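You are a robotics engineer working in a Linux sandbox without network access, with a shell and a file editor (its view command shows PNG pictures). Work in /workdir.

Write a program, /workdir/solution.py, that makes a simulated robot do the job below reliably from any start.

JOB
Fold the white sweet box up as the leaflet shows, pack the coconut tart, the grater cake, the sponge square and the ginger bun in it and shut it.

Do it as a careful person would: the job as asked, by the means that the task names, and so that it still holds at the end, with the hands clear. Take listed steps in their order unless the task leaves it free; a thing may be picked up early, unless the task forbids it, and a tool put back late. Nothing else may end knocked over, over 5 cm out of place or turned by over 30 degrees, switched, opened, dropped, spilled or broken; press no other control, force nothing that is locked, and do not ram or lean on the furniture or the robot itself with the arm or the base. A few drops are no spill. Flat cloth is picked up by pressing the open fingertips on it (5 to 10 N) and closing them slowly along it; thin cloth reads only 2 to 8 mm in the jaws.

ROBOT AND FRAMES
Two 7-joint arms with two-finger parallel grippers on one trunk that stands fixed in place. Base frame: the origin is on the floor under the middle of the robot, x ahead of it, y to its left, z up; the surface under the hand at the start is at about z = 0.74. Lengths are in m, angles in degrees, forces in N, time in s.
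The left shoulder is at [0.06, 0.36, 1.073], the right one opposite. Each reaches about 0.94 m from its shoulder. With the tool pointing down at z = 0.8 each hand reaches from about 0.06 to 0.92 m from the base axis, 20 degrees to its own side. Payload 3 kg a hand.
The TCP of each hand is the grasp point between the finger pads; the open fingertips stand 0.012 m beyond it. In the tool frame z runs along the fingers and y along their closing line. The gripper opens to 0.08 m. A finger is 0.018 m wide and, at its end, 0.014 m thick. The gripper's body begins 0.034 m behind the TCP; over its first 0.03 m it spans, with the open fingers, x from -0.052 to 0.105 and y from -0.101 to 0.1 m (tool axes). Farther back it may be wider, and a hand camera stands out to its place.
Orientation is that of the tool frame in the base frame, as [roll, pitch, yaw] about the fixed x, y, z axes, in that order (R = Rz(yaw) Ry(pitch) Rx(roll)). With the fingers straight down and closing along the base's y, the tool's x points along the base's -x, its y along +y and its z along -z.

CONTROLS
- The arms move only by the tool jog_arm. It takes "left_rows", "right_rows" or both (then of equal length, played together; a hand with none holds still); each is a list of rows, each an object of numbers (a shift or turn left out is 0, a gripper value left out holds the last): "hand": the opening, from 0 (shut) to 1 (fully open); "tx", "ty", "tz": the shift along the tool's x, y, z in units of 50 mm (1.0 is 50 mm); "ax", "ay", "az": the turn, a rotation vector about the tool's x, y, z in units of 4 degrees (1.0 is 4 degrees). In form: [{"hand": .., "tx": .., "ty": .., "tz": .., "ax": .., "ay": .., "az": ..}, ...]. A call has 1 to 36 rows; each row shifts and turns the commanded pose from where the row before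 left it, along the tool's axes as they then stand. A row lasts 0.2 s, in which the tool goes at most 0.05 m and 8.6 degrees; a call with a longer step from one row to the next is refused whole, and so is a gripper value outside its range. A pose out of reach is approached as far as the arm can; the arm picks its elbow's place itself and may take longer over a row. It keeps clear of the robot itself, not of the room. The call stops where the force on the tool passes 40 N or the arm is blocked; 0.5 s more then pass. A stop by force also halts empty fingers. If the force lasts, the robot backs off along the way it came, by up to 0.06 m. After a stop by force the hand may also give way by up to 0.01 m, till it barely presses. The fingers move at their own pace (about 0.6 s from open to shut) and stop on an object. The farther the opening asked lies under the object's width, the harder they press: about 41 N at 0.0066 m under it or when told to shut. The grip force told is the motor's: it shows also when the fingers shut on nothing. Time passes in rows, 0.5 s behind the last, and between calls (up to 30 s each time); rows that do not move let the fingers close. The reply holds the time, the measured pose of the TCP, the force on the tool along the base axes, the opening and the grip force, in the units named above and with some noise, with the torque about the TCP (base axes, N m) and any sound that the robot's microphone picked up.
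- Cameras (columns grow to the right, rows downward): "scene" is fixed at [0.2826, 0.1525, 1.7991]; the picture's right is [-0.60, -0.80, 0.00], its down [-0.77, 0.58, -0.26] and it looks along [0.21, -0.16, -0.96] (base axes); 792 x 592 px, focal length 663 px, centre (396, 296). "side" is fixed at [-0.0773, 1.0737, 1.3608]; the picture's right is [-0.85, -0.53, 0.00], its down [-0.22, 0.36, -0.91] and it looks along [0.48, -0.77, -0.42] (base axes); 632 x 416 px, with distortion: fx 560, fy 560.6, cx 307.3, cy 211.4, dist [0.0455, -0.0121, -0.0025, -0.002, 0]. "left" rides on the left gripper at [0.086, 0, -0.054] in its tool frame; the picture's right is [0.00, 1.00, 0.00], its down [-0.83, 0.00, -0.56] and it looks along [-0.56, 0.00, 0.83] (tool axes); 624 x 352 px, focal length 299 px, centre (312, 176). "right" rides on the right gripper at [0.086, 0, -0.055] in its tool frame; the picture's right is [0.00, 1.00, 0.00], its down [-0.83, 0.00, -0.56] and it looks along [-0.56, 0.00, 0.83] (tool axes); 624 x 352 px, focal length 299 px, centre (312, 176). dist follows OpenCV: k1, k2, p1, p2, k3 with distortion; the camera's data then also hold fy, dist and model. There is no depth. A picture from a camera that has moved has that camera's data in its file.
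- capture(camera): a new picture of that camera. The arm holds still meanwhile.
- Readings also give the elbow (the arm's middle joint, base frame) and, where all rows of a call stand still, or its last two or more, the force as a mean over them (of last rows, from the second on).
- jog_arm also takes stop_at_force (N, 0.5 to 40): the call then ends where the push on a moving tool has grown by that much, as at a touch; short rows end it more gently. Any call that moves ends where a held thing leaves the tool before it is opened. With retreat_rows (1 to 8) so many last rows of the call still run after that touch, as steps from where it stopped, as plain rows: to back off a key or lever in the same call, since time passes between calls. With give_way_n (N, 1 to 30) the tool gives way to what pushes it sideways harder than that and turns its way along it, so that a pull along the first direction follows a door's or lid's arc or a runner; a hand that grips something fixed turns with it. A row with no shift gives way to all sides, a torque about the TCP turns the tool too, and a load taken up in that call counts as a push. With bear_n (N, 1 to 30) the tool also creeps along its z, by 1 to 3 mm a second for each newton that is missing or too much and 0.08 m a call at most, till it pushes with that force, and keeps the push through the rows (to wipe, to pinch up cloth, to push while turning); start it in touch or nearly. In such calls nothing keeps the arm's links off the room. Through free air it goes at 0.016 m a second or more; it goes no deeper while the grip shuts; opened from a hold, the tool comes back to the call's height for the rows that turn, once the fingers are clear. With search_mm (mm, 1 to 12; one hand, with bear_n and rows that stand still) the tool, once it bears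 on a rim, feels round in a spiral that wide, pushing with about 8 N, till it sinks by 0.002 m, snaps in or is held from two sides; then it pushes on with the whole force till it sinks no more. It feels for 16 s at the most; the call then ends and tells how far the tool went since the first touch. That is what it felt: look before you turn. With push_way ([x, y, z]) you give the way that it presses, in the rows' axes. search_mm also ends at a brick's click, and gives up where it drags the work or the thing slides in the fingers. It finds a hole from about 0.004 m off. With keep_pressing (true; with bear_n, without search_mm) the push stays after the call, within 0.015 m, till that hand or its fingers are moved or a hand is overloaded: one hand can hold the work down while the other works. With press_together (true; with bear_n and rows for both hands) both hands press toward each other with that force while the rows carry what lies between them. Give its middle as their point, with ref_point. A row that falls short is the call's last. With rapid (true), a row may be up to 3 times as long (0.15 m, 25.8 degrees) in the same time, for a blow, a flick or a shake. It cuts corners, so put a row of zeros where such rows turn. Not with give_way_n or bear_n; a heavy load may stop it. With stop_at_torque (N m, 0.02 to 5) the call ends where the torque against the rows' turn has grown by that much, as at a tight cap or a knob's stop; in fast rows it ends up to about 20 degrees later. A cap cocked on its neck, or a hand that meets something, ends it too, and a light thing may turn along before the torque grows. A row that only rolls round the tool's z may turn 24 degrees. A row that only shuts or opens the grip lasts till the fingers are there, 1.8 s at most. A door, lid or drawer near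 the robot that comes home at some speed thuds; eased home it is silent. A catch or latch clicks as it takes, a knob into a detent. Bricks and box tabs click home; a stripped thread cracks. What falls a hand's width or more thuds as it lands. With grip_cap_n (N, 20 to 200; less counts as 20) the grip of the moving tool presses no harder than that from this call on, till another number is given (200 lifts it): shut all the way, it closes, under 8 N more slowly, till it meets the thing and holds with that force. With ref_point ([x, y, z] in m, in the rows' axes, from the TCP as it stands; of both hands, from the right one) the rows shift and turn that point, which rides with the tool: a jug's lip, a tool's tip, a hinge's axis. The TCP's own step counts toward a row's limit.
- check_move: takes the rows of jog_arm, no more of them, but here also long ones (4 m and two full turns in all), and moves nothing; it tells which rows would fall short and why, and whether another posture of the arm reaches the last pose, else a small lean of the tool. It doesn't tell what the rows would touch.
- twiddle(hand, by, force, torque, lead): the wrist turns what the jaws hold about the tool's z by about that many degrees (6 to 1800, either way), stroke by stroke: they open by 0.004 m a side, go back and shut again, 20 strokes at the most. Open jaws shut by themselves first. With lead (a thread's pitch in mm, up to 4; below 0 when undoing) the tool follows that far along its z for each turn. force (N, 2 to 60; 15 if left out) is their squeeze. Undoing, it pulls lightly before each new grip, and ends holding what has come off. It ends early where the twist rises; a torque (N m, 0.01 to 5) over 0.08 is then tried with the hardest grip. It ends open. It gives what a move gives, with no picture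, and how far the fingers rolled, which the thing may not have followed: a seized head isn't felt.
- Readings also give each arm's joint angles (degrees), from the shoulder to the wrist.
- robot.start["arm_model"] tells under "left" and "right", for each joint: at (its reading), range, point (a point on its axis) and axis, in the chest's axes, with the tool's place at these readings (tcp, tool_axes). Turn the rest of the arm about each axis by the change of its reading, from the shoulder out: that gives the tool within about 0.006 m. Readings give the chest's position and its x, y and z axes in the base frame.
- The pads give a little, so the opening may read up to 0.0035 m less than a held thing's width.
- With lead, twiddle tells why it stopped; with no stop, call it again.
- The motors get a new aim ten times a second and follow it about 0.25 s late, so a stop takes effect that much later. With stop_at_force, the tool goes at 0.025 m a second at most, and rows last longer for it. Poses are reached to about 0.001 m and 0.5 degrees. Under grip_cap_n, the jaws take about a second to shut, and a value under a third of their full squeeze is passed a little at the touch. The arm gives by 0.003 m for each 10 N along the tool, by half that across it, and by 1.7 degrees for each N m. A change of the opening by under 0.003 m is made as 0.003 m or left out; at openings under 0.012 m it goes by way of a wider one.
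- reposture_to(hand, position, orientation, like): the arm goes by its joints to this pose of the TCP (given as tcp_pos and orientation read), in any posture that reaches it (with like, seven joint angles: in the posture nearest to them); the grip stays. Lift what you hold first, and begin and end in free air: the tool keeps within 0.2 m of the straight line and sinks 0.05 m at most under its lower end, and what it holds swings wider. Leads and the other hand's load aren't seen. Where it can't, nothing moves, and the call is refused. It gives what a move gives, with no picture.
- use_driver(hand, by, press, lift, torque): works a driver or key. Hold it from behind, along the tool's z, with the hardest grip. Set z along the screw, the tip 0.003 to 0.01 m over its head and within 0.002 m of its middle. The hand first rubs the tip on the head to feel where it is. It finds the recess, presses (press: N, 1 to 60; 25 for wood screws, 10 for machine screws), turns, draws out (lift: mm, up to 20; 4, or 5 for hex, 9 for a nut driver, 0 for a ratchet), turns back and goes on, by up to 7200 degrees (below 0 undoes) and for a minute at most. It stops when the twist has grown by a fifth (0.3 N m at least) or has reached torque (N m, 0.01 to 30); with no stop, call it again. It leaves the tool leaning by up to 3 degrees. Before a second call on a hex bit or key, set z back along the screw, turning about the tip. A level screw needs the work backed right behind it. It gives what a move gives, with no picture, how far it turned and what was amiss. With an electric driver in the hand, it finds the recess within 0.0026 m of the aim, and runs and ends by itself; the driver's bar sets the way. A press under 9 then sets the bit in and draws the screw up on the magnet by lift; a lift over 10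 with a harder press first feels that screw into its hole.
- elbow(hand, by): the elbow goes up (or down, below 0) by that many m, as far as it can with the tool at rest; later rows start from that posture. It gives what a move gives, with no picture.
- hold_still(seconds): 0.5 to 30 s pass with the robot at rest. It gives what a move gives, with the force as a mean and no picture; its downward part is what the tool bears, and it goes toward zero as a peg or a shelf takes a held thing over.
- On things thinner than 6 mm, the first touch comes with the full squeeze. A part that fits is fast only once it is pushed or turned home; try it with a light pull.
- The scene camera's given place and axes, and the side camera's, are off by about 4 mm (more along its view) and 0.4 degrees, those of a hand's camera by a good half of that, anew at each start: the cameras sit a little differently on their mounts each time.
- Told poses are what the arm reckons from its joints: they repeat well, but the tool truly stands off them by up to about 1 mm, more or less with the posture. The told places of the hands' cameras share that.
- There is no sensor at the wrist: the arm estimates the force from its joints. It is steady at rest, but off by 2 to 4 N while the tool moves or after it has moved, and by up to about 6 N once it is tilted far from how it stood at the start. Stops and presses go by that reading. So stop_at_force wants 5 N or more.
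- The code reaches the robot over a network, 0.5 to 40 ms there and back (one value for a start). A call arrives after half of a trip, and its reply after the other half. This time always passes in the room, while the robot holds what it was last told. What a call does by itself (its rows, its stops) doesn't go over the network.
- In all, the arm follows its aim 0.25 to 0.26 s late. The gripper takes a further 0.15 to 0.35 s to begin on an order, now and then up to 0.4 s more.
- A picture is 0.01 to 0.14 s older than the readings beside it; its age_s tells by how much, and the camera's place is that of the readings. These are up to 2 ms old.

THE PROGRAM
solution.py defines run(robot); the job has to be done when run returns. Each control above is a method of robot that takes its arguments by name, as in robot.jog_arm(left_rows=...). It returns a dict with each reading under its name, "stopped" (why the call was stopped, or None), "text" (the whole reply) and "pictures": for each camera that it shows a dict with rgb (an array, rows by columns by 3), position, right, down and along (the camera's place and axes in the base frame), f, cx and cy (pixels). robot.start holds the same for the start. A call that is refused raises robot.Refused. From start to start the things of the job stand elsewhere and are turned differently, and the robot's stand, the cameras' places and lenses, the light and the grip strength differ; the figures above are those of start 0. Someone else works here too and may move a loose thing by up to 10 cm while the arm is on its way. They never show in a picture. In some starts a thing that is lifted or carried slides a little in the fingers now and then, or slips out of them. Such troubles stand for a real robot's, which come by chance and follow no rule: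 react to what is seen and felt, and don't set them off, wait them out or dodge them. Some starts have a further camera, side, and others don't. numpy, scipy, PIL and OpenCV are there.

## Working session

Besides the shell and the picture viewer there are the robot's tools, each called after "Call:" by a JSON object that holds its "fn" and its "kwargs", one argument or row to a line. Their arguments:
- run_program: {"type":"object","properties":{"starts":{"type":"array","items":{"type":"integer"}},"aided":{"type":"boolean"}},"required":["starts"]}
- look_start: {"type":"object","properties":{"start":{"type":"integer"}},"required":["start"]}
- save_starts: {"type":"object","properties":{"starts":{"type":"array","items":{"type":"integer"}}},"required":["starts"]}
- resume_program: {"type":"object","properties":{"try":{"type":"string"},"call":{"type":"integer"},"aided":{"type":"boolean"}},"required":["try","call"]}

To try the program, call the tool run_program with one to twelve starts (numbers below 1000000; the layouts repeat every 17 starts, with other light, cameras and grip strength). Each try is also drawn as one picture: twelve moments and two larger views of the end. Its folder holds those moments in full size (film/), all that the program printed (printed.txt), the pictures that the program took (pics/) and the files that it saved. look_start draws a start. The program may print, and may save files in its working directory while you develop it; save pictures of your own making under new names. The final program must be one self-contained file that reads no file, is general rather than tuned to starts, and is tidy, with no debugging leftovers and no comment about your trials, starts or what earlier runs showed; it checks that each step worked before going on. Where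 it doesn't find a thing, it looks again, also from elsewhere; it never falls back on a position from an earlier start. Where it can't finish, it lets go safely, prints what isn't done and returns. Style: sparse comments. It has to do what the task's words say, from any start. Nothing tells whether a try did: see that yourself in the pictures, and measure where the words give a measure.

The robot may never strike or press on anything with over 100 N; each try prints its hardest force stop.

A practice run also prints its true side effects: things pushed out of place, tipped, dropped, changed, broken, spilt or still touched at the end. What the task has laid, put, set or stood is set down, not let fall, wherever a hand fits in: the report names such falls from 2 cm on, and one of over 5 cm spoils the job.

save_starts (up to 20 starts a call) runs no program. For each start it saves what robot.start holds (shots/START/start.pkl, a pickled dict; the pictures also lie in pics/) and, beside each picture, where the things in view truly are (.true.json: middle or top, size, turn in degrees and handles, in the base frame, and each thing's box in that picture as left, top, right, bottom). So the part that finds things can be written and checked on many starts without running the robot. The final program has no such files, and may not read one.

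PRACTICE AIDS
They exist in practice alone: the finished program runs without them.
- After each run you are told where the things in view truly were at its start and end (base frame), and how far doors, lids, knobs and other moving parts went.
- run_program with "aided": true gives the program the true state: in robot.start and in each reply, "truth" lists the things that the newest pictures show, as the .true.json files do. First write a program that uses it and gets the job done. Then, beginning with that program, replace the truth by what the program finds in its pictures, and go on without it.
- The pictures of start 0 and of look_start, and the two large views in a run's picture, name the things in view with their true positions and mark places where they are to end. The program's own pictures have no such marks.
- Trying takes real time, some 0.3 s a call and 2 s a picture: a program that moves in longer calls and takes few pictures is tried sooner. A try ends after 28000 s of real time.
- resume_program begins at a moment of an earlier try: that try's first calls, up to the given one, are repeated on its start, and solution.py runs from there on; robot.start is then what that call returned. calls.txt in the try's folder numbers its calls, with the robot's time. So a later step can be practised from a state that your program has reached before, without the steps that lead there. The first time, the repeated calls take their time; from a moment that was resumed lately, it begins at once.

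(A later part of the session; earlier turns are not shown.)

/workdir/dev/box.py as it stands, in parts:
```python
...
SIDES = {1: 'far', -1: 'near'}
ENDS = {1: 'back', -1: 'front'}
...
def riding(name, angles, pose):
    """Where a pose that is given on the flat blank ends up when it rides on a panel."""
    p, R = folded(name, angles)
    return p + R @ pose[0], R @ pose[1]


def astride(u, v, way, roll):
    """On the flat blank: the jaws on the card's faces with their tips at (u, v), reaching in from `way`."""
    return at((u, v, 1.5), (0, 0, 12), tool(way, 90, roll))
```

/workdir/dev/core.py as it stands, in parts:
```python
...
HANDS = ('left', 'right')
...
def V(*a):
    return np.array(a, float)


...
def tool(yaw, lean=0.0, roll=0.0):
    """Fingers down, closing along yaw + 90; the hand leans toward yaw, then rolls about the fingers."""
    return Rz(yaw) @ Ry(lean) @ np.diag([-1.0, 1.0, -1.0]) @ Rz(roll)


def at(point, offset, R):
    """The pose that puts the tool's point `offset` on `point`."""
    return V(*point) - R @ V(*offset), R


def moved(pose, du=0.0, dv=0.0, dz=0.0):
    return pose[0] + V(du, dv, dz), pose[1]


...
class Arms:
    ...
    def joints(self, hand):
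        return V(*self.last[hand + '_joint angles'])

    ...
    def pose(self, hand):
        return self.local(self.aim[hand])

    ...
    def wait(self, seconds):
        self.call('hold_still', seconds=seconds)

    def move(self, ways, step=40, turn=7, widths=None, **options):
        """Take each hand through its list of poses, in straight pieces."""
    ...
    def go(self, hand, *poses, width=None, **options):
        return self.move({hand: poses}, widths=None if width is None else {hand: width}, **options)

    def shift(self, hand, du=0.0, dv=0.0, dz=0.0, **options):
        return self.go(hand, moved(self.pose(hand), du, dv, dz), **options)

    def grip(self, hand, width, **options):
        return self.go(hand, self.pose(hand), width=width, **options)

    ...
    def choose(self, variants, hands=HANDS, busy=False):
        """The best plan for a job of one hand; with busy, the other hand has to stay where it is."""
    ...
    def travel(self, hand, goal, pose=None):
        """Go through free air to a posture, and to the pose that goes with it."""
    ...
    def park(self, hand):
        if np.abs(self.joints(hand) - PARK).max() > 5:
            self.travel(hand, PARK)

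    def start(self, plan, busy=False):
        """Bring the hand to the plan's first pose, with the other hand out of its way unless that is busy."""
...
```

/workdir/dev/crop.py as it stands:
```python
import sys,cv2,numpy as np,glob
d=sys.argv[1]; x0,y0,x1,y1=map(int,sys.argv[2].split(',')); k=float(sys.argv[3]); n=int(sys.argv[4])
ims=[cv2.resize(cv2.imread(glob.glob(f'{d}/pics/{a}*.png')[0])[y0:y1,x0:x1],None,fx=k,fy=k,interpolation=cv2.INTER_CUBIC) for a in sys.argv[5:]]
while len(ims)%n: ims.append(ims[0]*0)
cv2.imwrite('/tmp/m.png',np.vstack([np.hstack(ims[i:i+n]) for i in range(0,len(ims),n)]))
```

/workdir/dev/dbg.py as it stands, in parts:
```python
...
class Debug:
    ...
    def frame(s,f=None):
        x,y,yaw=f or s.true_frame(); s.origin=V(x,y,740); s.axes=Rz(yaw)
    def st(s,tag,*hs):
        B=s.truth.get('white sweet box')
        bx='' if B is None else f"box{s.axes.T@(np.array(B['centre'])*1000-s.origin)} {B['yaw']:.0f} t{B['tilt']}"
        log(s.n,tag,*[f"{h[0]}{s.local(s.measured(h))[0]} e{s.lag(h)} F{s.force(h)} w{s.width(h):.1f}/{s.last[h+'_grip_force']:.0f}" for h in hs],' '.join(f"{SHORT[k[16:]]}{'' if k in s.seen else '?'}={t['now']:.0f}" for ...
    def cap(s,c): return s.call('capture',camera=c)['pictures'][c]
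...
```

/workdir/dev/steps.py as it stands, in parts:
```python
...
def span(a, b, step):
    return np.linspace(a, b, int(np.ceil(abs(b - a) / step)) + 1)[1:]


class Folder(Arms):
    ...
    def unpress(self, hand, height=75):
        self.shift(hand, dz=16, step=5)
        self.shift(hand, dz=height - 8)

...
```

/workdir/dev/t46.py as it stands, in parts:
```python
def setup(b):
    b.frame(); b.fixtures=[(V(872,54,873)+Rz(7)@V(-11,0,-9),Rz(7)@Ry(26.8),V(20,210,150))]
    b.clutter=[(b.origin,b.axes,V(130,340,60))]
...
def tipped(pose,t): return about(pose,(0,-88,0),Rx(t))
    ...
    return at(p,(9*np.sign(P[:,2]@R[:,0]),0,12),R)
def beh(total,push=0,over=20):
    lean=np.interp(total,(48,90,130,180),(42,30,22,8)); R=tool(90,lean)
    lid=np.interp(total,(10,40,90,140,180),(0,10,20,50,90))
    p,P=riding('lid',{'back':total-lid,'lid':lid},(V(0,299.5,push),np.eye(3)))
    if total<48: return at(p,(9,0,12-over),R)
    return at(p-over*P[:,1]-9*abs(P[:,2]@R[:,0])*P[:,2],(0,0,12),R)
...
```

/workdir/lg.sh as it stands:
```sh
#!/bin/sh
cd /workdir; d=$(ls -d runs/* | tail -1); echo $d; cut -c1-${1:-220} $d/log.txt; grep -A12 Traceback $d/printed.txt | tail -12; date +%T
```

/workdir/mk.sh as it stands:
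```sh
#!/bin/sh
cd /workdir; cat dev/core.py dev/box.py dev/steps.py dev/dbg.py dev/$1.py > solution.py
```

Call:
{"fn": "resume_program", "kwargs": {
  "try": "070_start3",
  "call": 231,
  "aided": true
}}

```text
start 3: the program ran to its end; ended at 431 s after 28 calls; force stops 0; side effects: sweet box front is still touched; sweet box roll is still touched; picture: runs/072_start3/film.png
truly, at the start (base frame, m): white sweet box middle [0.5, 0.208, 0.741], turned -7.0 degrees; coconut tart middle [0.635, -0.133, 0.762], turned 162.0 degrees; white sweet box inside top [0.501, 0.21, 0.743], turned -7.0 degrees; grater cake middle [0.609, -0.211, 0.762], turned 166.0 degrees; sponge square middle [0.583, -0.288, 0.762], turned 157.0 degrees; ginger bun middle [0.557, -0.366, 0.762], turned 162.0 degrees; cooling board middle [0.596, -0.249, 0.746], turned 162.0 degrees; white sweet box right side middle [0.606, 0.195, 0.741], turned to 0.0 degrees (shut 90.0, open 0.0); white sweet box right back ear middle [0.62, 0.304, 0.741], turned to 0.0 degrees (shut 90.0, open 0.0); white sweet box right front ear middle [0.592, 0.083, 0.741], turned to -0.0 degrees (shut 90.0, open 0.0); leaflet middle [0.872, 0.054, 0.873], turned -83.0 degrees; white sweet box back wall middle [0.514, 0.318, 0.741], turned to -0.0 degrees (shut 90.0, open 0.0); white sweet box front wall middle [0.486, 0.098, 0.741], turned to -0.0 degrees (shut 90.0, open 0.0); white sweet box wall top middle [0.483, 0.07, 0.741], turned to -0.0 degrees (shut 90.0, open 0.0); white sweet box right lid wing middle [0.623, 0.415, 0.741], turned to 0.0 degrees (shut 90.0, open 0.0); white sweet box inner wall middle [0.48, 0.043, 0.741], turned to 0.0 degrees (shut 90.0, open 0.0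)
truly, at the end (base frame, m): white sweet box middle [0.568, 0.204, 0.741], turned -6.0 degrees; coconut tart middle [0.635, -0.133, 0.762], turned 162.0 degrees; white sweet box inside top [0.568, 0.206, 0.743], turned -6.0 degrees; grater cake middle [0.609, -0.211, 0.762], turned 166.0 degrees; sponge square middle [0.583, -0.288, 0.762], turned 157.0 degrees; ginger bun middle [0.557, -0.366, 0.762], turned 162.0 degrees; white sweet box wall top middle [0.559, 0.121, 0.791], turned to 81.0 degrees (shut 90.0, open 0.0); white sweet box front wall middle [0.559, 0.118, 0.766], turned to 89.5 degrees (shut 90.0, open 0.0); white sweet box inner wall middle [0.559, 0.125, 0.767], turned to 98.0 degrees (shut 90.0, open 0.0); white sweet box right side middle [0.649, 0.195, 0.766], turned to 88.8 degrees (shut 90.0, open 0.0); white sweet box left side middle [0.486, 0.212, 0.766], turned to 88.9 degrees (shut 90.0, open 0.0); white sweet box right back ear middle [0.631, 0.285, 0.767], turned to 81.6 degrees (shut 90.0, open 0.0); white sweet box left back ear middle [0.522, 0.296, 0.766], turned to 81.7 degrees (shut 90.0, open 0.0); white sweet box back wall middle [0.579, 0.315, 0.743], turned to 3.9 degrees (shut 90.0, open 0.0); white sweet box lid middle [0.589, 0.414, 0.775], turned to 17.7 degrees (shut 90.0, open 0.0); white sweet box right lid wing middle [0.672, 0.402, 0.793], turned to 69.2 degrees (shut 90.0, open 0.0)
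truly, parts that move: white sweet box right side turns from 90 (shut) to 0 (open) degrees: 0 at the start, 0 to 88.9 on the way, 88.8 at the end; white sweet box right back ear turns from 90 (shut) to 0 (open) degrees: 0 at the start, 0 to 81.6 on the way, 81.6 at the end; white sweet box right front ear turns from 90 (shut) to 0 (open) degrees: -0 at the start, -0 to 89.8 on the way, 89.6 at the end; white sweet box back wall turns from 90 (shut) to 0 (open) degrees: -0 at the start, -0 to 3.9 on the way, 3.9 at the end; white sweet box front wall turns from 90 (shut) to 0 (open) degrees: -0 at the start, -0 to 90.3 on the way, 89.5 at the end; white sweet box wall top turns from 90 (shut) to 0 (open) degrees: -0 at the start, -0 to 81.1 on the way, 81 at the end; white sweet box right lid wing turns from 90 (shut) to 0 (open) degrees: 0 at the start, 0 to 69.3 on the way, 69.2 at the end; white sweet box inner wall turns from 90 (shut) to 0 (open) degrees: 0 at the start, 0 to 99.5 on the way, 98 at the end
```

```bash
cd /workdir && ./lg.sh 260 | sed -E 's/([LR][BFS]|WT|IW|FW)\??=[0-9]* //g'; ls runs/072*/pics | grep png | xargs
```

```text
runs/072_start3
0 plan left 0 room 34/99 [-25.  37.  -2. 103.  38.  71.  34.]
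4 under l[ -0.  297.5  32. ] e[-0.   0.9  0.2] F[0.9 1.9 0.5] w0.0/34 LW=69 FL=116 RW=69 box[ 0.5 -4.5 25. ] -6 t16
7 on l[  0.4 284.3  70.6] e[ 0.4 -0.2 -0.5] F[1.2 2.1 0.5] w0.0/35 LW=69 FL=100 LID=11 RW=69 box[ 0.1 -0.5  3. ] -6 t1
9 raised l[ -0.2 138.1 198.8] e[-0.2  0.1  0.4] F[0.6 0.5 1.6] w0.0/34 r[ -0.3 -83.7  39.8] e[-0.1 -0.   1.4] F[ 2.4 -0.3  5.2] w9.2/43 LW=69 FL=100 LID=65 RW=69 box[-1.   0.4  2. ] -6 t0
12 plan right 0 room 73/99 [ 41.  34.   2. 108.  65.  23. -99.]
16 hold r[  0.8 -94.3  61. ] e[0.8 0.6 4.2] F[-0.9  1.9  9.6] w40.3/0 LW=69 FL=100 LID=18 RW=69 box[-1.   0.4  1. ] -6 t0
17 100 l[ -0.3  88.6 202.3] e[-0.3 -0.5 -0.2] F[1.7 0.3 1.1] w0.0/34 r[  0.9 -94.4  60.8] e[0.9 0.5 4. ] F[-0.6  1.2  9. ] w40.3/1 LW?=69 FL?=100 LID=18 RW?=69 BW=4 box[-0.1  0.5  1. ] -6 t0
19 110 l[ -0.2  59.  197.9] e[-0.2 -1.  -0.3] F[ 1.2 -0.2  1. ] w0.0/33 r[  1.  -94.3  60.8] e[1.  0.5 4. ] F[-1.4  0.6 10.4] w40.3/0 LW?=69 FL?=100 LID=18 RW?=69 BW=4 box[-0.1  0.5  1. ] -6 t0
21 120 l[ -0.1  31.8 189.3] e[-0.1 -0.3  0.2] F[ 0.9 -0.8  0.3] w0.0/34 r[  1.  -94.3  60.8] e[1.  0.5 4. ] F[-1.7  0.8 10.2] w40.3/0 LW?=69 FL?=100 LID=18 RW?=69 BW=4 box[-0.1  0.5  1. ] -6 t0
23 130 l[  0.    5.4 175.5] e[ 0.  -0.8  0. ] F[0.8 0.6 1.5] w0.0/34 r[  1.  -94.3  60.8] e[1.  0.5 4. ] F[-1.5  0.6  9.9] w40.3/1 LW?=69 FL?=100 LID=18 RW?=69 BW=4 box[-0.1  0.5  1. ] -6 t0
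25 140 l[  0.6 -17.6 158.1] e[ 0.6 -0.8  0.1] F[0.6 1.1 1.8] w0.0/34 r[  1.1 -94.3  60.8] e[1.1 0.5 4. ] F[-2.2  0.2 10.4] w40.3/1 LW?=69 FL?=100 LID=18 RW?=69 BW=4 box[-0.1  0.5  1. ] -6 t0
27 150 l[  0.6 -33.1 137.4] e[ 0.6 -0.1  0.3] F[ 1.6 -0.6  1.7] w0.0/34 r[  1.1 -94.3  60.8] e[1.1 0.5 4. ] F[-1.8  0.5 10.5] w40.3/1 LW?=69 FL?=100 LID=18 RW?=69 BW=4 box[-0.1  0.5  1. ] -6 t0
08:59:55
281_side.png 286_side.png 289_side.png 291_side.png 300_side.png 302_side.png 304_side.png 306_side.png 308_side.png 310_side.png
```

```bash
cd /workdir && python dev/crop.py runs/072_start3 20,130,340,390 1.3 3 286 289 291
```

```text
(no output)
```

View /tmp/m.png

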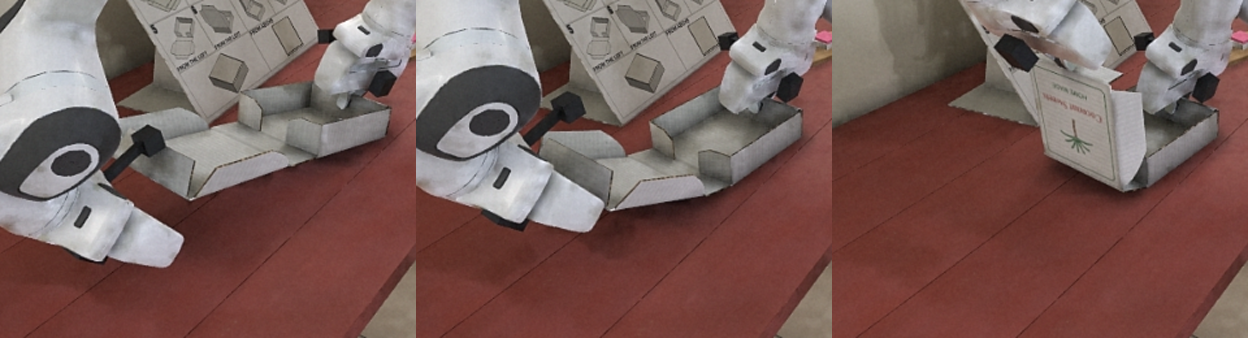

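```bash
cd /workdir && python - <<'E'
s=open('dev/t45.py').read()
a=s.index('def beh(')
s=s[:a]+'''def tip2(pose,t): return moved(tipped(pose,t),dz=t)
def beh(total,t=0,push=0):
    lean=np.interp(total+t,(35,55,90,130,180),(55,45,30,22,8)); R=tool(90,lean)
    lid=np.interp(total,(0,40,90,140,180),(0,8,20,50,90)); r=np.interp(total,(0,90,140,180),(130,148,140,135))
    p,P=tip2(riding('lid',{'back':total-lid,'lid':lid},(V(0,135.5+r,push),np.eye(3))),t)
    return at(p-9*abs(P[:,2]@R[:,0])*P[:,2],(0,0,12),R)
def main(b):
    setup(b); h='left'; b.frame((568,203.5,-6.2)); b.clutter=[(b.origin,b.axes,V(130,340,60))]; g=b.pose('right')
    work=b.choose({0:[moved(beh(-22,30),dv=50,dz=20),beh(-22,30),beh(8,30),beh(45),beh(84)]},(h,),True)
    b.start(work,True); b.grip(h,0); b.go('right',*[tip2(g,t) for t in span(0,30,5)]); b.go(h,beh(-22,30),step=15); b.st('under',h); b.cap('side')
    b.go(h,*[beh(t,30) for t in span(-22,8,5)]); b.st('touch',h); b.cap('side')
    b.move({'right':[tip2(g,t) for t in span(30,0,4)],h:[beh(45-t*37/30,t) for t in span(30,0,4)]},step=15); b.shift('right',dz=-1); b.st('on',h); b.cap('side')
    b.go(h,*[beh(t) for t in span(45,84,6)]); b.st('raised',*HANDS); b.cap('side')
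    b.grip('right',34); b.shift('right',dz=70)
    hs={0:[moved(g,dz=60),g] for g in [at((0,-88,51),(0,0,12),tool(-90,35,180))]}
    hold=b.choose(hs,('right',),True); b.start(hold,True); g=hold.poses[1]
    b.go('right',moved(g,dz=6),width=40); b.go('right',moved(g,dz=-4),step=3); b.st('hold','right')
    for t in (100,110,120,130,140,150):
        b.go(h,beh(t),step=8); b.st(str(t),*HANDS); b.cap('side')
'''
open('dev/t46.py','w').write(s)
E
./mk.sh t46
```

```text
(no output)
```

Call:
{"fn": "resume_program", "kwargs": {
  "try": "070_start3",
  "call": 231,
  "aided": true
}}

```text
start 3: the program ran to its end; ended at 435 s after 31 calls; force stops 0; side effects: sweet box front is still touched; sweet box roll is still touched; picture: runs/073_start3/film.png
truly, at the start (base frame, m): white sweet box middle [0.5, 0.208, 0.741], turned -7.0 degrees; coconut tart middle [0.635, -0.133, 0.762], turned 162.0 degrees; white sweet box inside top [0.501, 0.21, 0.743], turned -7.0 degrees; grater cake middle [0.609, -0.211, 0.762], turned 166.0 degrees; sponge square middle [0.583, -0.288, 0.762], turned 157.0 degrees; ginger bun middle [0.557, -0.366, 0.762], turned 162.0 degrees; cooling board middle [0.596, -0.249, 0.746], turned 162.0 degrees; white sweet box right side middle [0.606, 0.195, 0.741], turned to 0.0 degrees (shut 90.0, open 0.0); white sweet box right back ear middle [0.62, 0.304, 0.741], turned to 0.0 degrees (shut 90.0, open 0.0); white sweet box right front ear middle [0.592, 0.083, 0.741], turned to -0.0 degrees (shut 90.0, open 0.0); leaflet middle [0.872, 0.054, 0.873], turned -83.0 degrees; white sweet box back wall middle [0.514, 0.318, 0.741], turned to -0.0 degrees (shut 90.0, open 0.0); white sweet box front wall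 middle [0.486, 0.098, 0.741], turned to -0.0 degrees (shut 90.0, open 0.0); white sweet box wall top middle [0.483, 0.07, 0.741], turned to -0.0 degrees (shut 90.0, open 0.0); white sweet box right lid wing middle [0.623, 0.415, 0.741], turned to 0.0 degrees (shut 90.0, open 0.0); white sweet box inner wall middle [0.48, 0.043, 0.741], turned to 0.0 degrees (shut 90.0, open 0.0)
truly, at the end (base frame, m): white sweet box middle [0.567, 0.204, 0.741], turned -6.0 degrees; coconut tart middle [0.635, -0.133, 0.762], turned 162.0 degrees; white sweet box inside top [0.568, 0.205, 0.743], turned -6.0 degrees; grater cake middle [0.609, -0.211, 0.762], turned 166.0 degrees; sponge square middle [0.583, -0.288, 0.762], turned 157.0 degrees; ginger bun middle [0.557, -0.366, 0.762], turned 162.0 degrees; white sweet box wall top middle [0.559, 0.12, 0.791], turned to 81.0 degrees (shut 90.0, open 0.0); white sweet box front wall middle [0.559, 0.117, 0.766], turned to 89.5 degrees (shut 90.0, open 0.0); white sweet box inner wall middle [0.559, 0.124, 0.767], turned to 98.0 degrees (shut 90.0, open 0.0); white sweet box right side middle [0.649, 0.195, 0.766], turned to 88.8 degrees (shut 90.0, open 0.0); white sweet box left side middle [0.486, 0.212, 0.766], turned to 88.9 degrees (shut 90.0, open 0.0); white sweet box right back ear middle [0.631, 0.285, 0.767], turned to 82.1 degrees (shut 90.0, open 0.0); white sweet box left back ear middle [0.522, 0.296, 0.767], turned to 82.2 degrees (shut 90.0, open 0.0); white sweet box back wall middle [0.579, 0.314, 0.744], turned to 4.8 degrees (shut 90.0, open 0.0); white sweet box lid middle [0.589, 0.414, 0.775], turned to 16.6 degrees (shut 90.0, open 0.0); white sweet box right lid wing middle [0.672, 0.402, 0.793], turned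 to 69.3 degrees (shut 90.0, open 0.0)
truly, parts that move: white sweet box right side turns from 90 (shut) to 0 (open) degrees: 0 at the start, 0 to 88.9 on the way, 88.8 at the end; white sweet box right back ear turns from 90 (shut) to 0 (open) degrees: 0 at the start, 0 to 82.1 on the way, 82.1 at the end; white sweet box right front ear turns from 90 (shut) to 0 (open) degrees: -0 at the start, -0 to 90 on the way, 89.6 at the end; white sweet box back wall turns from 90 (shut) to 0 (open) degrees: -0 at the start, -2.7 to 4.9 on the way, 4.8 at the end; white sweet box front wall turns from 90 (shut) to 0 (open) degrees: -0 at the start, -0 to 90.5 on the way, 89.5 at the end; white sweet box wall top turns from 90 (shut) to 0 (open) degrees: -0 at the start, -0 to 81.1 on the way, 81 at the end; white sweet box right lid wing turns from 90 (shut) to 0 (open) degrees: 0 at the start, 0 to 69.3 on the way, 69.3 at the end; white sweet box inner wall turns from 90 (shut) to 0 (open) degrees: 0 at the start, 0 to 99.5 on the way, 98 at the end
```

```bash
cd /workdir && ./lg.sh 260 | sed -E 's/([LR][BFS]|WT|IW|FW)\??=[0-9]* //g'; ls runs/073*/pics | grep png | xargs
```

```text
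runs/073_start3
0 plan left 0 room 98/99 [-26.  34.  -3. 101.  44.  87.  35.]
5 under l[  0.1 251.1 141.3] e[0.1 0.3 0.4] F[1.  1.  1.4] w0.0/34 LW=69 FL=100 LID=-2 RW=69 BW=-3 box[  0.4 -12.5  74. ] -6 t30
7 touch l[ -0.1 221.3 228.1] e[-0.1 -0.3  0.6] F[ 1.  -1.4  0.8] w0.0/34 LW=69 FL=100 LID=4 RW=69 BW=5 box[  0.5 -13.5  75. ] -6 t30
10 on l[ -0.3 240.5 128.8] e[-0.3 -0.6  0. ] F[0.4 1.8 0.8] w0.0/34 LW=69 FL=100 LID=20 RW=69 BW?=5 box[ 0.1 -0.5  3. ] -6 t1
12 raised l[ -0.5 137.3 201.1] e[-0.5 -0.8 -0.1] F[1.2 2.3 0.7] w0.0/34 r[ -0.3 -83.6  39.8] e[-0.1  0.1  1.4] F[2.3 0.4 4.8] w9.2/44 LW=69 FL=100 LID=61 RW=69 BW?=5 box[-0.9 -0.6  2. ] -6 t0
15 plan right 0 room 73/99 [ 41.  34.   2. 108.  65.  23. -99.]
19 hold r[  0.6 -94.   61.4] e[0.6 0.9 4.6] F[-1.9  2.4  7.3] w40.3/0 LW=69 FL=100 LID=17 RW=69 BW?=5 box[-0.9 -0.6  1. ] -6 t0
20 100 l[ -0.6  88.5 205.2] e[-0.6 -0.2  0.3] F[1.1 0.5 0.9] w0.0/34 r[  0.7 -94.   61.2] e[0.7 0.9 4.4] F[-2.9  0.1  8. ] w40.3/0 LW?=69 FL?=100 LID=17 RW?=69 BW=5 box[-0.9 -0.6  1. ] -6 t0
22 110 l[ -0.1  59.1 199.1] e[-0.1 -0.6  0.2] F[0.7 1.7 1. ] w0.0/34 r[  0.7 -94.   61.2] e[0.7 0.9 4.4] F[-2.9 -0.   8.2] w40.3/0 LW?=69 FL?=100 LID=17 RW?=69 BW=5 box[-0.9 -0.6  1. ] -6 t0
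24 120 l[  0.3  32.5 188. ] e[ 0.3  0.  -0.4] F[ 0.8 -0.1  1.2] w0.0/34 r[  0.7 -94.   61.2] e[0.7 0.9 4.4] F[-3.   0.5  8. ] w40.3/0 LW?=69 FL?=100 LID=17 RW?=69 BW=5 box[-0.9 -0.6  1. ] -6 t0
26 130 l[  0.3   7.8 173.4] e[ 0.3 -0.  -0.3] F[ 1.3 -0.8  0.7] w0.0/34 r[  0.7 -94.1  61.2] e[0.7 0.8 4.4] F[-2.9  0.6  7.9] w40.3/0 LW?=69 FL?=100 LID=17 RW?=69 BW=5 box[-0.9 -0.6  1. ] -6 t0
28 140 l[  0.2 -13.5 155.2] e[ 0.2  0.3 -0.2] F[1.1 1.1 2.1] w0.0/34 r[  0.8 -94.   61.2] e[0.8 0.9 4.4] F[-2.8  0.5  8. ] w40.3/0 LW?=69 FL?=100 LID=17 RW?=69 BW=5 box[-0.9 -0.6  1. ] -6 t0
30 150 l[ -0.  -28.7 134.7] e[-0.  -0.2  0.2] F[2.1 0.7 2.3] w0.0/34 r[  0.8 -94.2  61.1] e[0.8 0.7 4.3] F[-2.1  0.2  8.7] w40.3/0 LW?=69 FL?=100 LID=17 RW?=69 BW=5 box[-1.   0.4  1. ] -6 t0
09:02:00
281_side.png 287_side.png 289_side.png 292_side.png 294_side.png 303_side.png 305_side.png 307_side.png 309_side.png 311_side.png 313_side.png
```

```bash
cd /workdir && cat dev/t21.py dev/t29.py dev/t30.py dev/t31.py dev/t32.py dev/t33.py
```

```text
def main(b):
    b.frame((500.2,208,-7.3)); b.fixtures=[(V(872,54,873)+Rz(7)@V(-11,0,-9),Rz(7)@Ry(26.8),V(20,210,150))]
    b.clutter=[(b.origin,b.axes,V(130,340,50))]
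    def tilt(c,t): return moved(c.pinch(90,11),163*(cosd(t)-1),0,163*sind(t))
    hold,work=b.choose_pair('right',holds([(-45,-45)],(225,),((25,180),),70),{r:[moved(c.pad(0,-6),dz=75),c.pad(0,7),c.pad(42,2)] for r in (0,180) for c in [side(1,25,r)]})
    b.park('left'); b.press(hold,9,70); b.start(work,True); c=side(1,25,work.key)
    for k in range(3):
        b.pad_lift('left',c,b.ang('RS'),42)
        if b.ang('RS')>14: break
    else: return
    b.shift('right',dz=14,step=5); b.shift('right',-60,-25,15); b.shift('left',dz=30); b.frame(); a=b.ang('RS'); c=side(1,20,work.key)
    a,e=b.flip('left',c,a); b.swing('left',c,e,a,90); b.frame()
    p=foot(-104,-45,3,tool(225,25,180)); b.go('right',moved(p,dz=20),width=0); b.go('right',moved(p,dz=5)); b.go('right',moved(p,dz=-8),step=3)
    b.go('left',*[tilt(c,t) for t in span(0,46,8)],step=10); b.wait(3); b.st('tilt',*HANDS)
    b.go('left',*[tilt(c,t) for t in span(46,24,8)],step=15); b.shift('right',dz=30,step=6); b.shift('right',-30,-60,50)
    b.go('left',tilt(c,12),tilt(c,2),step=15); b.go('left',tilt(c,0),step=3); b.st('down','left'); b.park('right')
    b.swing('left',c,e,90,126); b.wait(4); b.swing('left',c,e,126,75); b.grip('left',30); b.shift('left',dz=60); b.st('rel'); b.frame()
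    a=b.ang('LS')
    if a<10: return
    work=b.choose({r:[moved(c.bite(a,20,11),dz=70),c.bite(a,20,11),c.pinch(70,11),c.pinch(126,11)] for r in (0,180) for c in [side(-1,0,r)]})
    h=b.start(work); c=side(-1,0,work.key); a,e=b.flip(h,c,a); b.swing(h,c,e,a,126); b.wait(4); b.swing(h,c,e,126,75); b.grip(h,30); b.shift(h,dz=60); b.st('rel'); b.frame()
    for s,k in ((-1,'LS'),(1,'RS')):
        a=b.ang(k)
        work=b.choose({r:[c.tip(a,-60),c.tip(a,0),c.tip(150,0)] for r in (0,180) for c in [side(s,0,r)]})
        h=b.start(work); b.overfold(h,side(s,0,work.key),a); b.frame()
    b.cap('side')
def setup(b):
    b.frame(); b.fixtures=[(V(872,54,873)+Rz(7)@V(-11,0,-9),Rz(7)@Ry(26.8),V(20,210,150))]
    b.clutter=[(b.origin,b.axes,V(130,340,60))]
def ear(s,e,r,a,up=0): return riding(f'{SIDES[s]} {ENDS[e]} ear',{SIDES[s]+' side':83,f'{SIDES[s]} {ENDS[e]} ear':a},astride(s*(108+up),e*(83.5+42),90-90*s,r))
def ears(b,e):
    top=145 if e>0 else 108
    holder='right' if e>0 else 'left'
    hs=holds([(0,-174)],(-90,),((10,0),(5,180)),70) if e>0 else holds([(0,126)],(90,),((18,180),(25,0)),70)
    if e>0: ws={y:[moved(side_way(1,10,y)[0],dz=60)]+[side_way(s,10,y)[k] for s in (1,-1) for k in (0,-1)] for y in (90,-90)}
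    else: ws={r:[ear(1,e,r,0,60),ear(1,e,r,0),ear(1,e,r,70),ear(1,e,r,top)] for r in (90,-90)}
    hold,work=b.choose_pair(holder,hs,ws)
    b.park(work.hand); b.press(hold,7,70); h=work.hand
    if e>0:
      b.start(work,True)
      for s in (1,-1):
        w=side_way(s,10,work.key,157)
        b.go(h,moved(w[0],dz=45),width=0); b.go(h,w[0]); b.go(h,*w[1:],step=10)
        b.wait(4); b.st('held',h); b.go(h,*w[-2:0:-1],moved(w[1],8*s),step=15); b.shift(h,dz=45); b.st('rel')
    for s in (1,-1):
        work=b.choose({r:[ear(s,e,r,0,60),ear(s,e,r,0),ear(s,e,r,70),ear(s,e,r,top)] for r in (90,-90)},(h,),True); b.start(work,True); r=work.key
        b.go(h,ear(s,e,r,-5,30),width=36); b.go(h,ear(s,e,r,-5)); b.grip(h,0)
        b.go(h,*[ear(s,e,r,a) for a in span(-10,75,8)],turn=8.3)
        b.go(h,*[ear(s,e,r,a) for a in span(75,top,8)],turn=8.3)
        b.wait(3)
        b.go(h,*[ear(s,e,r,a) for a in span(top,top*.6,8)],turn=8.3); b.grip(h,20); b.go(h,ear(s,e,r,top*.6,60)); b.st('rel')
    if e>0: b.unpress(holder); b.frame()
def front(b):
    def carry(r,f,t): return moved(riding('inner',{'front':f,'top':t},astride(0,-177,-90,r+90)),dz=1)
    ws={r:[moved(c.pad(0,-5),dz=75),c.pad(0,7),c.bite(25,22,11),carry(r,0,68),carry(r,78,32),F.pose(0,30,0)] for r in (0,180) for c,F in [(Crease(0,-135.5,-90,52.5,r),Crease(0,-86.5,-90,101.5,r))]}
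    work=b.choose(ws,('right',),True); h=b.start(work,True); r=work.key; c=Crease(0,-135.5,-90,52.5,r)
    for k in range(3):
        b.stroke(h,c,60); a=b.ang('WT')+b.ang('IW')
        if a>18: break
    b.shift(h,dz=20)
    b.flip(h,c,a)
    for k in (.25,.5,.75,1):
        b.go(h,*[carry(r,78*q,68-36*q) for q in (k-.17,k-.08,k)],step=8,turn=5); b.st('carry',h)
    b.wait(3); b.go(h,*[carry(r,f,32) for f in span(78,46,8)],step=10); b.grip(h,30); b.shift(h,dz=30); b.st('rel',h)
    c=Crease(0,-86.5,-90,101.5,r)
    B=lambda v,z: c.pose(-86.5-v,z-1.5,0,-26)
    b.go(h,B(-165,110),width=52); b.go(h,B(-165,62)); b.st('behind',h)
    for p in ((-100,68),(-70,68),(-52,58),(-47,48),(-50,36),(-56,27)):
        b.go(h,B(*p),step=8); b.st(f'roll{p}',h)
    b.cap('side'); b.cap('right')
    b.go(h,c.pose(-2,26.5,0),width=0,step=1.5); b.st('pinch',*HANDS); b.wait(2)
    b.cap('side'); b.grip(h,30); b.st('open'); b.shift(h,dz=70); b.unpress('left'); b.st('rel'); b.cap('side')
def main(b):
    setup(b); ears(b,1); ears(b,-1); front(b)
def setup(b):
    b.frame(); b.fixtures=[(V(872,54,873)+Rz(7)@V(-11,0,-9),Rz(7)@Ry(26.8),V(20,210,150))]
    b.clutter=[(b.origin,b.axes,V(130,340,60))]
def front(b):
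    hs=holds([(0,126)],(90,),((18,180),(25,0)),70)
    def carry(r,f,t): return moved(riding('inner',{'front':f,'top':t},astride(0,-177,-90,r+90)),dz=1)
    ws={r:[moved(c.pad(0,-5),dz=75),c.pad(0,7),c.bite(25,22,11),carry(r,0,68),carry(r,78,32),F.pose(0,30,0)] for r in (0,180) for c,F in [(Crease(0,-135.5,-90,52.5,r),Crease(0,-86.5,-90,101.5,r))]}
    hold,work=b.choose_pair('left',hs,ws); r=work.key
    b.park('right'); b.press(hold,7,70); h=b.start(work,True); c=Crease(0,-135.5,-90,52.5,r)
    for k in range(3):
        b.stroke(h,c,60); a=b.ang('WT')+b.ang('IW')
        if a>18: break
    b.shift(h,dz=20)
    b.flip(h,c,a)
    for k in (.25,.5,.75,1):
        b.go(h,*[carry(r,78*q,68-36*q) for q in (k-.17,k-.08,k)],step=8,turn=5); b.st('carry',h)
    b.wait(3); b.go(h,*[carry(r,f,32) for f in span(78,46,8)],step=10); b.grip(h,30); b.shift(h,dz=30); b.st('rel',h)
    c=Crease(0,-86.5,-90,101.5,r)
    B=lambda v,z: c.pose(-86.5-v,z-1.5,0,-26)
    b.go(h,B(-165,110),width=52); b.go(h,B(-165,62)); b.st('behind',h)
    for p in ((-100,68),(-70,68),(-52,58),(-47,48),(-50,36),(-56,27)):
        b.go(h,B(*p),step=8); b.st(f'roll{p}',h)
    b.cap('side'); b.cap('right')
    b.go(h,c.pose(-2,26.5,0),width=0,step=1.5); b.st('pinch',*HANDS); b.wait(2)
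    b.cap('side'); b.grip(h,30); b.st('open'); b.shift(h,dz=70); b.unpress('left'); b.st('rel'); b.cap('side')
def main(b):
    setup(b); b.unpress('left'); front(b)
def setup(b):
    b.frame(); b.fixtures=[(V(872,54,873)+Rz(7)@V(-11,0,-9),Rz(7)@Ry(26.8),V(20,210,150))]
    b.clutter=[(b.origin,b.axes,V(130,340,60))]
def spot(f,t,d):
    top=min(t-14,90)
    return riding('inner',{'front':f,'top':top,'inner':t-top},(V(0,-135.5-d,0),np.eye(3)))[0]
def main(b):
    setup(b); h='right'; r=0
    b.aim['left']=b.world(moved(b.pose('left'),dz=-6.6))
    c=Crease(0,-86.5,-90,101.5,r)
    B=lambda v,z: c.pose(-86.5-v,z-1.5,0,-26)
    def P(f,t,d):
        p=spot(f,t,d); return B(p[1]-(14 if f+t<180 else 0),p[2])
    b.go(h,moved(P(38,32,45),dv=-14,dz=30),width=52); b.go(h,moved(P(38,32,45),dv=-14)); b.st('behind',h)
    for p in ((38,32,45),(50,60,45),(62,80,45),(74,95,44),(82,108,30),(86,130,30),(88,155,29)):
        b.go(h,P(*p),step=6); b.st(f'roll{p}',h)
    b.cap('side'); b.cap('right')
    b.go(h,c.pose(-2,21,0),width=0,step=1.5); b.st('pinch',*HANDS); b.wait(2)
    b.cap('side'); b.grip(h,30); b.st('open'); b.shift(h,dz=70); b.unpress('left'); b.st('rel'); b.cap('side')
def setup(b):
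    b.frame(); b.fixtures=[(V(872,54,873)+Rz(7)@V(-11,0,-9),Rz(7)@Ry(26.8),V(20,210,150))]
    b.clutter=[(b.origin,b.axes,V(130,340,60))]
def main(b):
    setup(b); h='right'; r=0
    b.aim['left']=b.world(moved(b.pose('left'),dz=-6.6))
    c=Crease(0,-86.5,-90,101.5,r)
    C=lambda v,z: c.pose(-86.5-v,z-1.5,0)
    b.go(h,C(-87,31),width=40); b.st('w40',h)
    b.go(h,C(-82,31),width=30); b.st('w30',h)
    b.go(h,C(-80,31),width=22); b.st('w22',h)
    b.unpress('left'); b.st('free',h)
    b.go(h,C(-81,14),step=4); b.st('deep',h)
    b.go(h,C(-83.5,14),width=0); b.st('pinch',h); b.wait(2); b.st('pinch',h)
    b.cap('side'); b.grip(h,30); b.st('open'); b.shift(h,dz=90); b.st('rel'); b.cap('side'); b.cap('right')
def setup(b):
    b.frame(); b.fixtures=[(V(872,54,873)+Rz(7)@V(-11,0,-9),Rz(7)@Ry(26.8),V(20,210,150))]
    b.clutter=[(b.origin,b.axes,V(130,340,60))]
def pry(c,a,w0,press):
    x0=c.length-w0-14
    dx,dz=c.length*cosd(a)+1.5*sind(a)-x0, c.length*sind(a)-1.5*cosd(a)-1.5+0.5
    lean=-np.degrees(np.arctan2(dz,dx))
    return c.pose(x0,1.5-press,lean,-(np.hypot(dx,dz)+14)/2)
def main(b):
    setup(b); h='right'
    R=b.pose(h)[1]
    b.go(h,(V(0,-83.5,70),R),width=0); b.go(h,(V(0,-83.5,59),R),step=2); b.wait(3); b.st('top',h); log(b.last['text'][-300:], list(b.last.keys()))
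    b.shift(h,dz=60); b.st('rel'); b.park(h); b.frame()
    h='left'
    work=b.choose({r:[moved(pry(c,0,74,0),dz=70),pry(c,0,74,0),pry(c,55,74,0)] for r in (0,180) for c in [Crease(77,230,0,41,r)]},(h,)); b.start(work)
    c=Crease(77,230,0,41,work.key)
    p=c.pose(41+4,-1,2.2,37)
    b.go(h,moved(p,dz=6),width=74); b.go(h,p,step=3); b.st('low',h)
    b.go(h,c.pose(41-1.5,-1,2.2,37),step=3); b.st('touch',h); b.frame()
    b.go(h,pry(c,0,74,8),step=3); b.st('press',h)
    b.grip(h,0,grip_cap_n=20); b.st('squeeze',h)
    for a in (8,16,28,40,55):
        b.go(h,pry(c,a,74,8),turn=2); b.st(f'pry{a}',h)
    b.wait(2); b.grip(h,80); b.st('open',h); b.shift(h,dz=10,step=3); b.st('up',h); b.cap('side')
```

```bash
cd /workdir && python - <<'E'
s=open('dev/t46.py').read()
a=s.index('def main(')
s=s[:a]+'''def ear(s,e,r,a,up=0): return riding(f'{SIDES[s]} {ENDS[e]} ear',{SIDES[s]+' side':89,f'{SIDES[s]} {ENDS[e]} ear':a},astride(s*(110+up),e*(83.5+50),90-90*s,r))
def rim(b,busy=True):
    hs={0:[moved(g,dz=60),g] for g in [at((0,-88,51),(0,0,12),tool(-90,35,180))]}
    hold=b.choose(hs,('right',),True); b.start(hold,True); g=hold.poses[1]
    b.go('right',moved(g,dz=6),width=40); b.go('right',moved(g,dz=-4),step=3); b.st('hold','right')
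def main(b):
    setup(b); h='left'; b.frame((568,203.5,-6.2)); b.clutter=[(b.origin,b.axes,V(130,340,60))]; g=b.pose('right'); q=b.joints('right')
    b.grip('right',34); b.shift('right',dz=70); q=b.joints('right'); rim(b); e=1; top=158
    for s in (1,-1):
        work=b.choose({r:[ear(s,e,r,82,60),ear(s,e,r,82),ear(s,e,r,top)] for r in (90,-90)},(h,),True); b.start(work,True); r=work.key
        b.go(h,ear(s,e,r,82,30),width=30); b.go(h,ear(s,e,r,82)); b.grip(h,0)
        b.go(h,*[ear(s,e,r,a) for a in span(82,top,8)],turn=8.3)
        b.wait(3); b.st('top',h)
        b.go(h,*[ear(s,e,r,a) for a in span(top,92,8)],turn=8.3); b.grip(h,20); b.go(h,ear(s,e,r,92,60)); b.st('rel')
    b.unpress('right'); b.park('left'); b.travel('right',q,moved(g,dz=70)); b.grip('right',34); b.go('right',g); b.grip('right',0)
    work=b.choose({0:[moved(beh(-22,30),dv=50,dz=20),beh(-22,30),beh(8,30),beh(45),beh(84)]},(h,),True)
    b.start(work,True); b.grip(h,0); b.go('right',*[tip2(g,t) for t in span(0,30,5)]); b.go(h,beh(-22,30),step=15); b.st('under',h)
    b.go(h,*[beh(t,30) for t in span(-22,8,5)]); b.st('touch',h)
    b.move({'right':[tip2(g,t) for t in span(30,0,4)],h:[beh(45-t*37/30,t) for t in span(30,0,4)]},step=15); b.shift('right',dz=-1); b.st('on',h); b.cap('side')
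    b.go(h,*[beh(t) for t in span(45,84,6)]); b.st('raised',*HANDS); b.cap('side')
    b.grip('right',34); b.shift('right',dz=70); rim(b)
    for t in (100,110,120,130,140,150):
        b.go(h,beh(t),step=8); b.st(str(t),*HANDS); b.cap('side')
'''
open('dev/t47.py','w').write(s)
E
./mk.sh t47
```

```text
(no output)
```

Call:
{"fn": "resume_program", "kwargs": {
  "try": "070_start3",
  "call": 231,
  "aided": true
}}

```text
start 3: the program ran to its end; ended at 491 s after 61 calls; force stops 0; side effects: none; picture: runs/074_start3/film.png
truly, at the start (base frame, m): white sweet box middle [0.5, 0.208, 0.741], turned -7.0 degrees; coconut tart middle [0.635, -0.133, 0.762], turned 162.0 degrees; white sweet box inside top [0.501, 0.21, 0.743], turned -7.0 degrees; grater cake middle [0.609, -0.211, 0.762], turned 166.0 degrees; sponge square middle [0.583, -0.288, 0.762], turned 157.0 degrees; ginger bun middle [0.557, -0.366, 0.762], turned 162.0 degrees; cooling board middle [0.596, -0.249, 0.746], turned 162.0 degrees; white sweet box right side middle [0.606, 0.195, 0.741], turned to 0.0 degrees (shut 90.0, open 0.0); white sweet box right back ear middle [0.62, 0.304, 0.741], turned to 0.0 degrees (shut 90.0, open 0.0); white sweet box right front ear middle [0.592, 0.083, 0.741], turned to -0.0 degrees (shut 90.0, open 0.0); leaflet middle [0.872, 0.054, 0.873], turned -83.0 degrees; white sweet box back wall middle [0.514, 0.318, 0.741], turned to -0.0 degrees (shut 90.0, open 0.0); white sweet box front wall middle [0.486, 0.098, 0.741], turned to -0.0 degrees (shut 90.0, open 0.0); white sweet box wall top middle [0.483, 0.07, 0.741], turned to -0.0 degrees (shut 90.0, open 0.0); white sweet box right lid wing middle [0.623, 0.415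, 0.741], turned to 0.0 degrees (shut 90.0, open 0.0); white sweet box inner wall middle [0.48, 0.043, 0.741], turned to 0.0 degrees (shut 90.0, open 0.0)
truly, at the end (base frame, m): white sweet box middle [0.575, 0.234, 0.741], turned -45.0 degrees; coconut tart middle [0.635, -0.133, 0.762], turned 162.0 degrees; white sweet box inside top [0.577, 0.235, 0.743], turned -45.0 degrees; grater cake middle [0.609, -0.211, 0.762], turned 166.0 degrees; sponge square middle [0.583, -0.288, 0.762], turned 157.0 degrees; ginger bun middle [0.557, -0.366, 0.762], turned 162.0 degrees; white sweet box right front ear middle [0.554, 0.137, 0.767], turned to 89.6 degrees (shut 90.0, open 0.0); white sweet box wall top middle [0.516, 0.175, 0.791], turned to 82.3 degrees (shut 90.0, open 0.0); white sweet box front wall middle [0.514, 0.172, 0.766], turned to 89.5 degrees (shut 90.0, open 0.0); white sweet box inner wall middle [0.519, 0.177, 0.767], turned to 96.8 degrees (shut 90.0, open 0.0); white sweet box right side middle [0.633, 0.176, 0.766], turned to 88.9 degrees (shut 90.0, open 0.0); white sweet box left side middle [0.518, 0.292, 0.766], turned to 89.1 degrees (shut 90.0, open 0.0); white sweet box right back ear middle [0.673, 0.254, 0.767], turned to 89.4 degrees (shut 90.0, open 0.0); white sweet box left back ear middle [0.596, 0.331, 0.766], turned to 89.9 degrees (shut 90.0, open 0.0); white sweet box back wall middle [0.653, 0.311, 0.751], turned to 22.5 degrees (shut 90.0, open 0.0); white sweet box right lid wing middle [0.78, 0.319, 0.807], turned to 68.9 degrees (shut 90.0, open 0.0)
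truly, parts that move: white sweet box right side turns from 90 (shut) to 0 (open) degrees: 0 at the start, 0 to 88.9 on the way, 88.9 at the end; white sweet box right back ear turns from 90 (shut) to 0 (open) degrees: 0 at the start, 0 to 154.1 on the way, 89.4 at the end; white sweet box right front ear turns from 90 (shut) to 0 (open) degrees: -0 at the start, -0 to 90 on the way, 89.6 at the end; white sweet box back wall turns from 90 (shut) to 0 (open) degrees: -0 at the start, -2.7 to 68.5 on the way, 22.5 at the end; white sweet box front wall turns from 90 (shut) to 0 (open) degrees: -0 at the start, -0 to 90.5 on the way, 89.5 at the end; white sweet box wall top turns from 90 (shut) to 0 (open) degrees: -0 at the start, -0 to 82.3 on the way, 82.3 at the end; white sweet box right lid wing turns from 90 (shut) to 0 (open) degrees: 0 at the start, 0 to 69.3 on the way, 68.9 at the end; white sweet box inner wall turns from 90 (shut) to 0 (open) degrees: 0 at the start, 0 to 99.4 on the way, 96.8 at the end
```

```bash
cd /workdir && ./lg.sh 260 | sed -E 's/([LR][FS]|WT|IW|FW)\??=[0-9]* //g'; ls runs/074*/pics | grep png | xargs
```

```text
runs/074_start3
2 plan right 0 room 73/99 [ 41.  34.   2. 108.  65.  23. -99.]
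6 hold r[  0.7 -94.1  61.4] e[0.7 0.8 4.6] F[-0.8  0.   9.6] w40.3/1 LW=69 FL=100 LB=82 box[ 0.1 -0.5  1. ] -6 t0
6 plan left -90 room 44/99 [ -50.   41.   57.  122.  -50.   47. -154.]
7 repost left 411.9 [-22.3   7.4  24.7 138.5   2.3  40.8 -61.2] [-27.8   7.8  30.1 138.5   1.3  40.8 -60.3]
13 top l[62.1 39.3 42. ] e[-1.6  1.2 -0.3] F[-4.3  4.   0.9] w2.3/44 LW?=69 FL?=100 LB=82 RB=154 RW=69 box[ 2.  -0.3  1. ] -5 t0
16 rel LW?=69 FL?=100 LB=82 RB=90 RW=69 box[-0.1  0.5  1. ] -5 t0
16 plan left 90 room 53/99 [-41.  21.  45. 139. -31.  29.  31.]
22 top l[-61.8  40.   42.7] e[1.9 1.9 0.4] F[6.6 3.6 0.2] w2.3/44 LW=69 FL?=100 LB=156 RB=90 RW?=69 box[-0.4  3.5  2. ] -6 t0
25 rel LW=69 FL?=100 LB=91 RB=90 RW?=69 box[-0.4  3.5  1. ] -6 t0
33 plan left 0 room 98/99 [-35.  34.   7. 102.  39.  84.  37.]
37 under l[ -0.1 250.9 140.6] e[-0.1  0.1 -0.3] F[ 1.7 -0.7  2.2] w0.0/32 LW=69 FL=100 LID=-2 LB?=91 BW=-3 RB?=90 RW=69 box[  0.2 -11.5  75. ] -6 t30
38 touch l[  0.2 221.7 227.6] e[0.2 0.1 0.1] F[1.7 0.2 0.4] w0.0/33 LW=69 FL=100 LID=4 LB?=91 BW=4 RB?=90 RW=69 box[ -0.6 -12.6  76. ] -6 t30
40 on l[  0.1 241.  128.8] e[ 0.1 -0.1  0. ] F[ 2.9 -0.1  0.7] w0.0/33 LW=69 FL=100 LID=12 LB?=91 BW?=4 RB?=90 RW=69 box[-0.1  0.5  4. ] -6 t2
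42 raised l[  0.  137.7 201.5] e[ 0.  -0.5  0.3] F[-1.1  1.4  0.4] w0.0/33 r[  0.4 -83.3  39.5] e[0.6 0.4 1.1] F[3.2 1.9 4.8] w9.2/44 LW=69 FL=100 LID=12 LB?=91 BW?=4 RB?=90 RW=69 box[-0.1  0.5  3. ] -6 t1
45 plan right 0 room 73/99 [ 38.  34.   6. 108.  62.  22. -98.]
49 hold r[  0.1 -94.7  57.8] e[0.1 0.1 1. ] F[2.2 1.8 2.6] w40.6/0 LW=69 FL?=100 LB=90 BW=22 RB=89 RW?=69 box[ 4.8 30.2  1. ] -45 t0
50 100 l[  0.2  88.1 205.4] e[ 0.2 -0.5  0.5] F[ 0.7 -0.3 -1. ] w0.0/33 r[  0.2 -94.8  56.9] e[0.2 0.1 0.1] F[ 2.3  1.9 -0.1] w40.6/0 LW=69 FL?=100 LB=90 BW=22 RB=89 RW?=69 box[ 3.8 30.1  1. ] -45 t0
52 110 l[ -0.1  58.6 199.7] e[-0.1 -1.1  0.8] F[1.8 0.7 1.1] w0.0/32 r[  0.2 -94.8  56.8] e[ 0.2  0.1 -0. ] F[ 2.1  1.4 -0.2] w40.6/0 LW=69 FL?=100 LB=90 BW=22 RB=89 RW?=69 box[ 3.7 31.1  1. ] -45 t0
54 120 l[ -0.2  31.6 188.1] e[-0.2 -0.9 -0.3] F[1.3 0.8 1.9] w0.0/33 r[  0.2 -94.8  56.9] e[0.2 0.1 0.1] F[ 2.   2.3 -0.3] w40.6/0 LW?=69 FL?=100 LID=-2 LB=90 BW=22 RB=89 RW?=69 box[ 3.7 31.1  1. ] -45 t0
56 130 l[ -0.2   7.  173.1] e[-0.2 -0.8 -0.6] F[2.3 2.1 2.5] w0.0/33 r[  0.3 -94.8  56.8] e[ 0.3  0.1 -0. ] F[ 1.8  2.8 -0.7] w40.6/0 LW?=69 FL?=100 LID?=-2 LB=90 BW=22 RB=89 RW=69 box[ 3.7 31.1  1. ] -45 t0
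58 140 l[ -0.2 -14.3 155.9] e[-0.2 -0.5  0.5] F[2.7 1.3 0.5] w0.0/33 r[  0.3 -94.9  56.8] e[ 0.3 -0.  -0. ] F[ 1.5  2.2 -0.5] w40.6/0 LW?=69 FL?=100 LID?=-2 LB=90 BW=22 RB=89 RW=69 box[ 3.7 31.1  1. ] -45 t0
60 150 l[ -0.  -28.7 135.4] e[-0.  -0.2  0.9] F[2.  1.2 0.4] w0.0/33 r[  0.2 -94.8  56.8] e[ 0.2  0.1 -0. ] F[ 0.4  3.3 -1.3] w40.6/0 LW?=69 FL?=100 LID?=-2 LB=90 BW=22 RB=89 RW=69 box[ 3.7 31.1  1. ] -45 t0
09:04:20
281_side.png 325_side.png 327_side.png 335_side.png 337_side.png 339_side.png 341_side.png 343_side.png 345_side.png
```

```bash
cd /workdir && python - <<'E'
s=open('dev/t47.py').read()
a=s.index('def main(')
s=s[:a]+'''def main(b):
    setup(b); h='left'; b.frame((568,203.5,-6.2)); b.clutter=[(b.origin,b.axes,V(130,340,60))]
    b.go(h,*[beh(t) for t in span(84,98,6)]); b.wait(3); b.st('98',*HANDS)
    b.go(h,*[beh(t) for t in span(98,32,8)]); b.st('rest'); b.cap('side'); b.st('rest')
    b.grip('right',34); b.shift('right',dz=70); rim(b)
    b.go(h,*[beh(t) for t in span(32,90,8)])
    for t in (100,110,120,130,140,150):
        b.go(h,beh(t),step=8); b.st(str(t),*HANDS); b.cap('side')
'''
open('dev/t48.py','w').write(s)
E
./mk.sh t48
```

```text
(no output)
```

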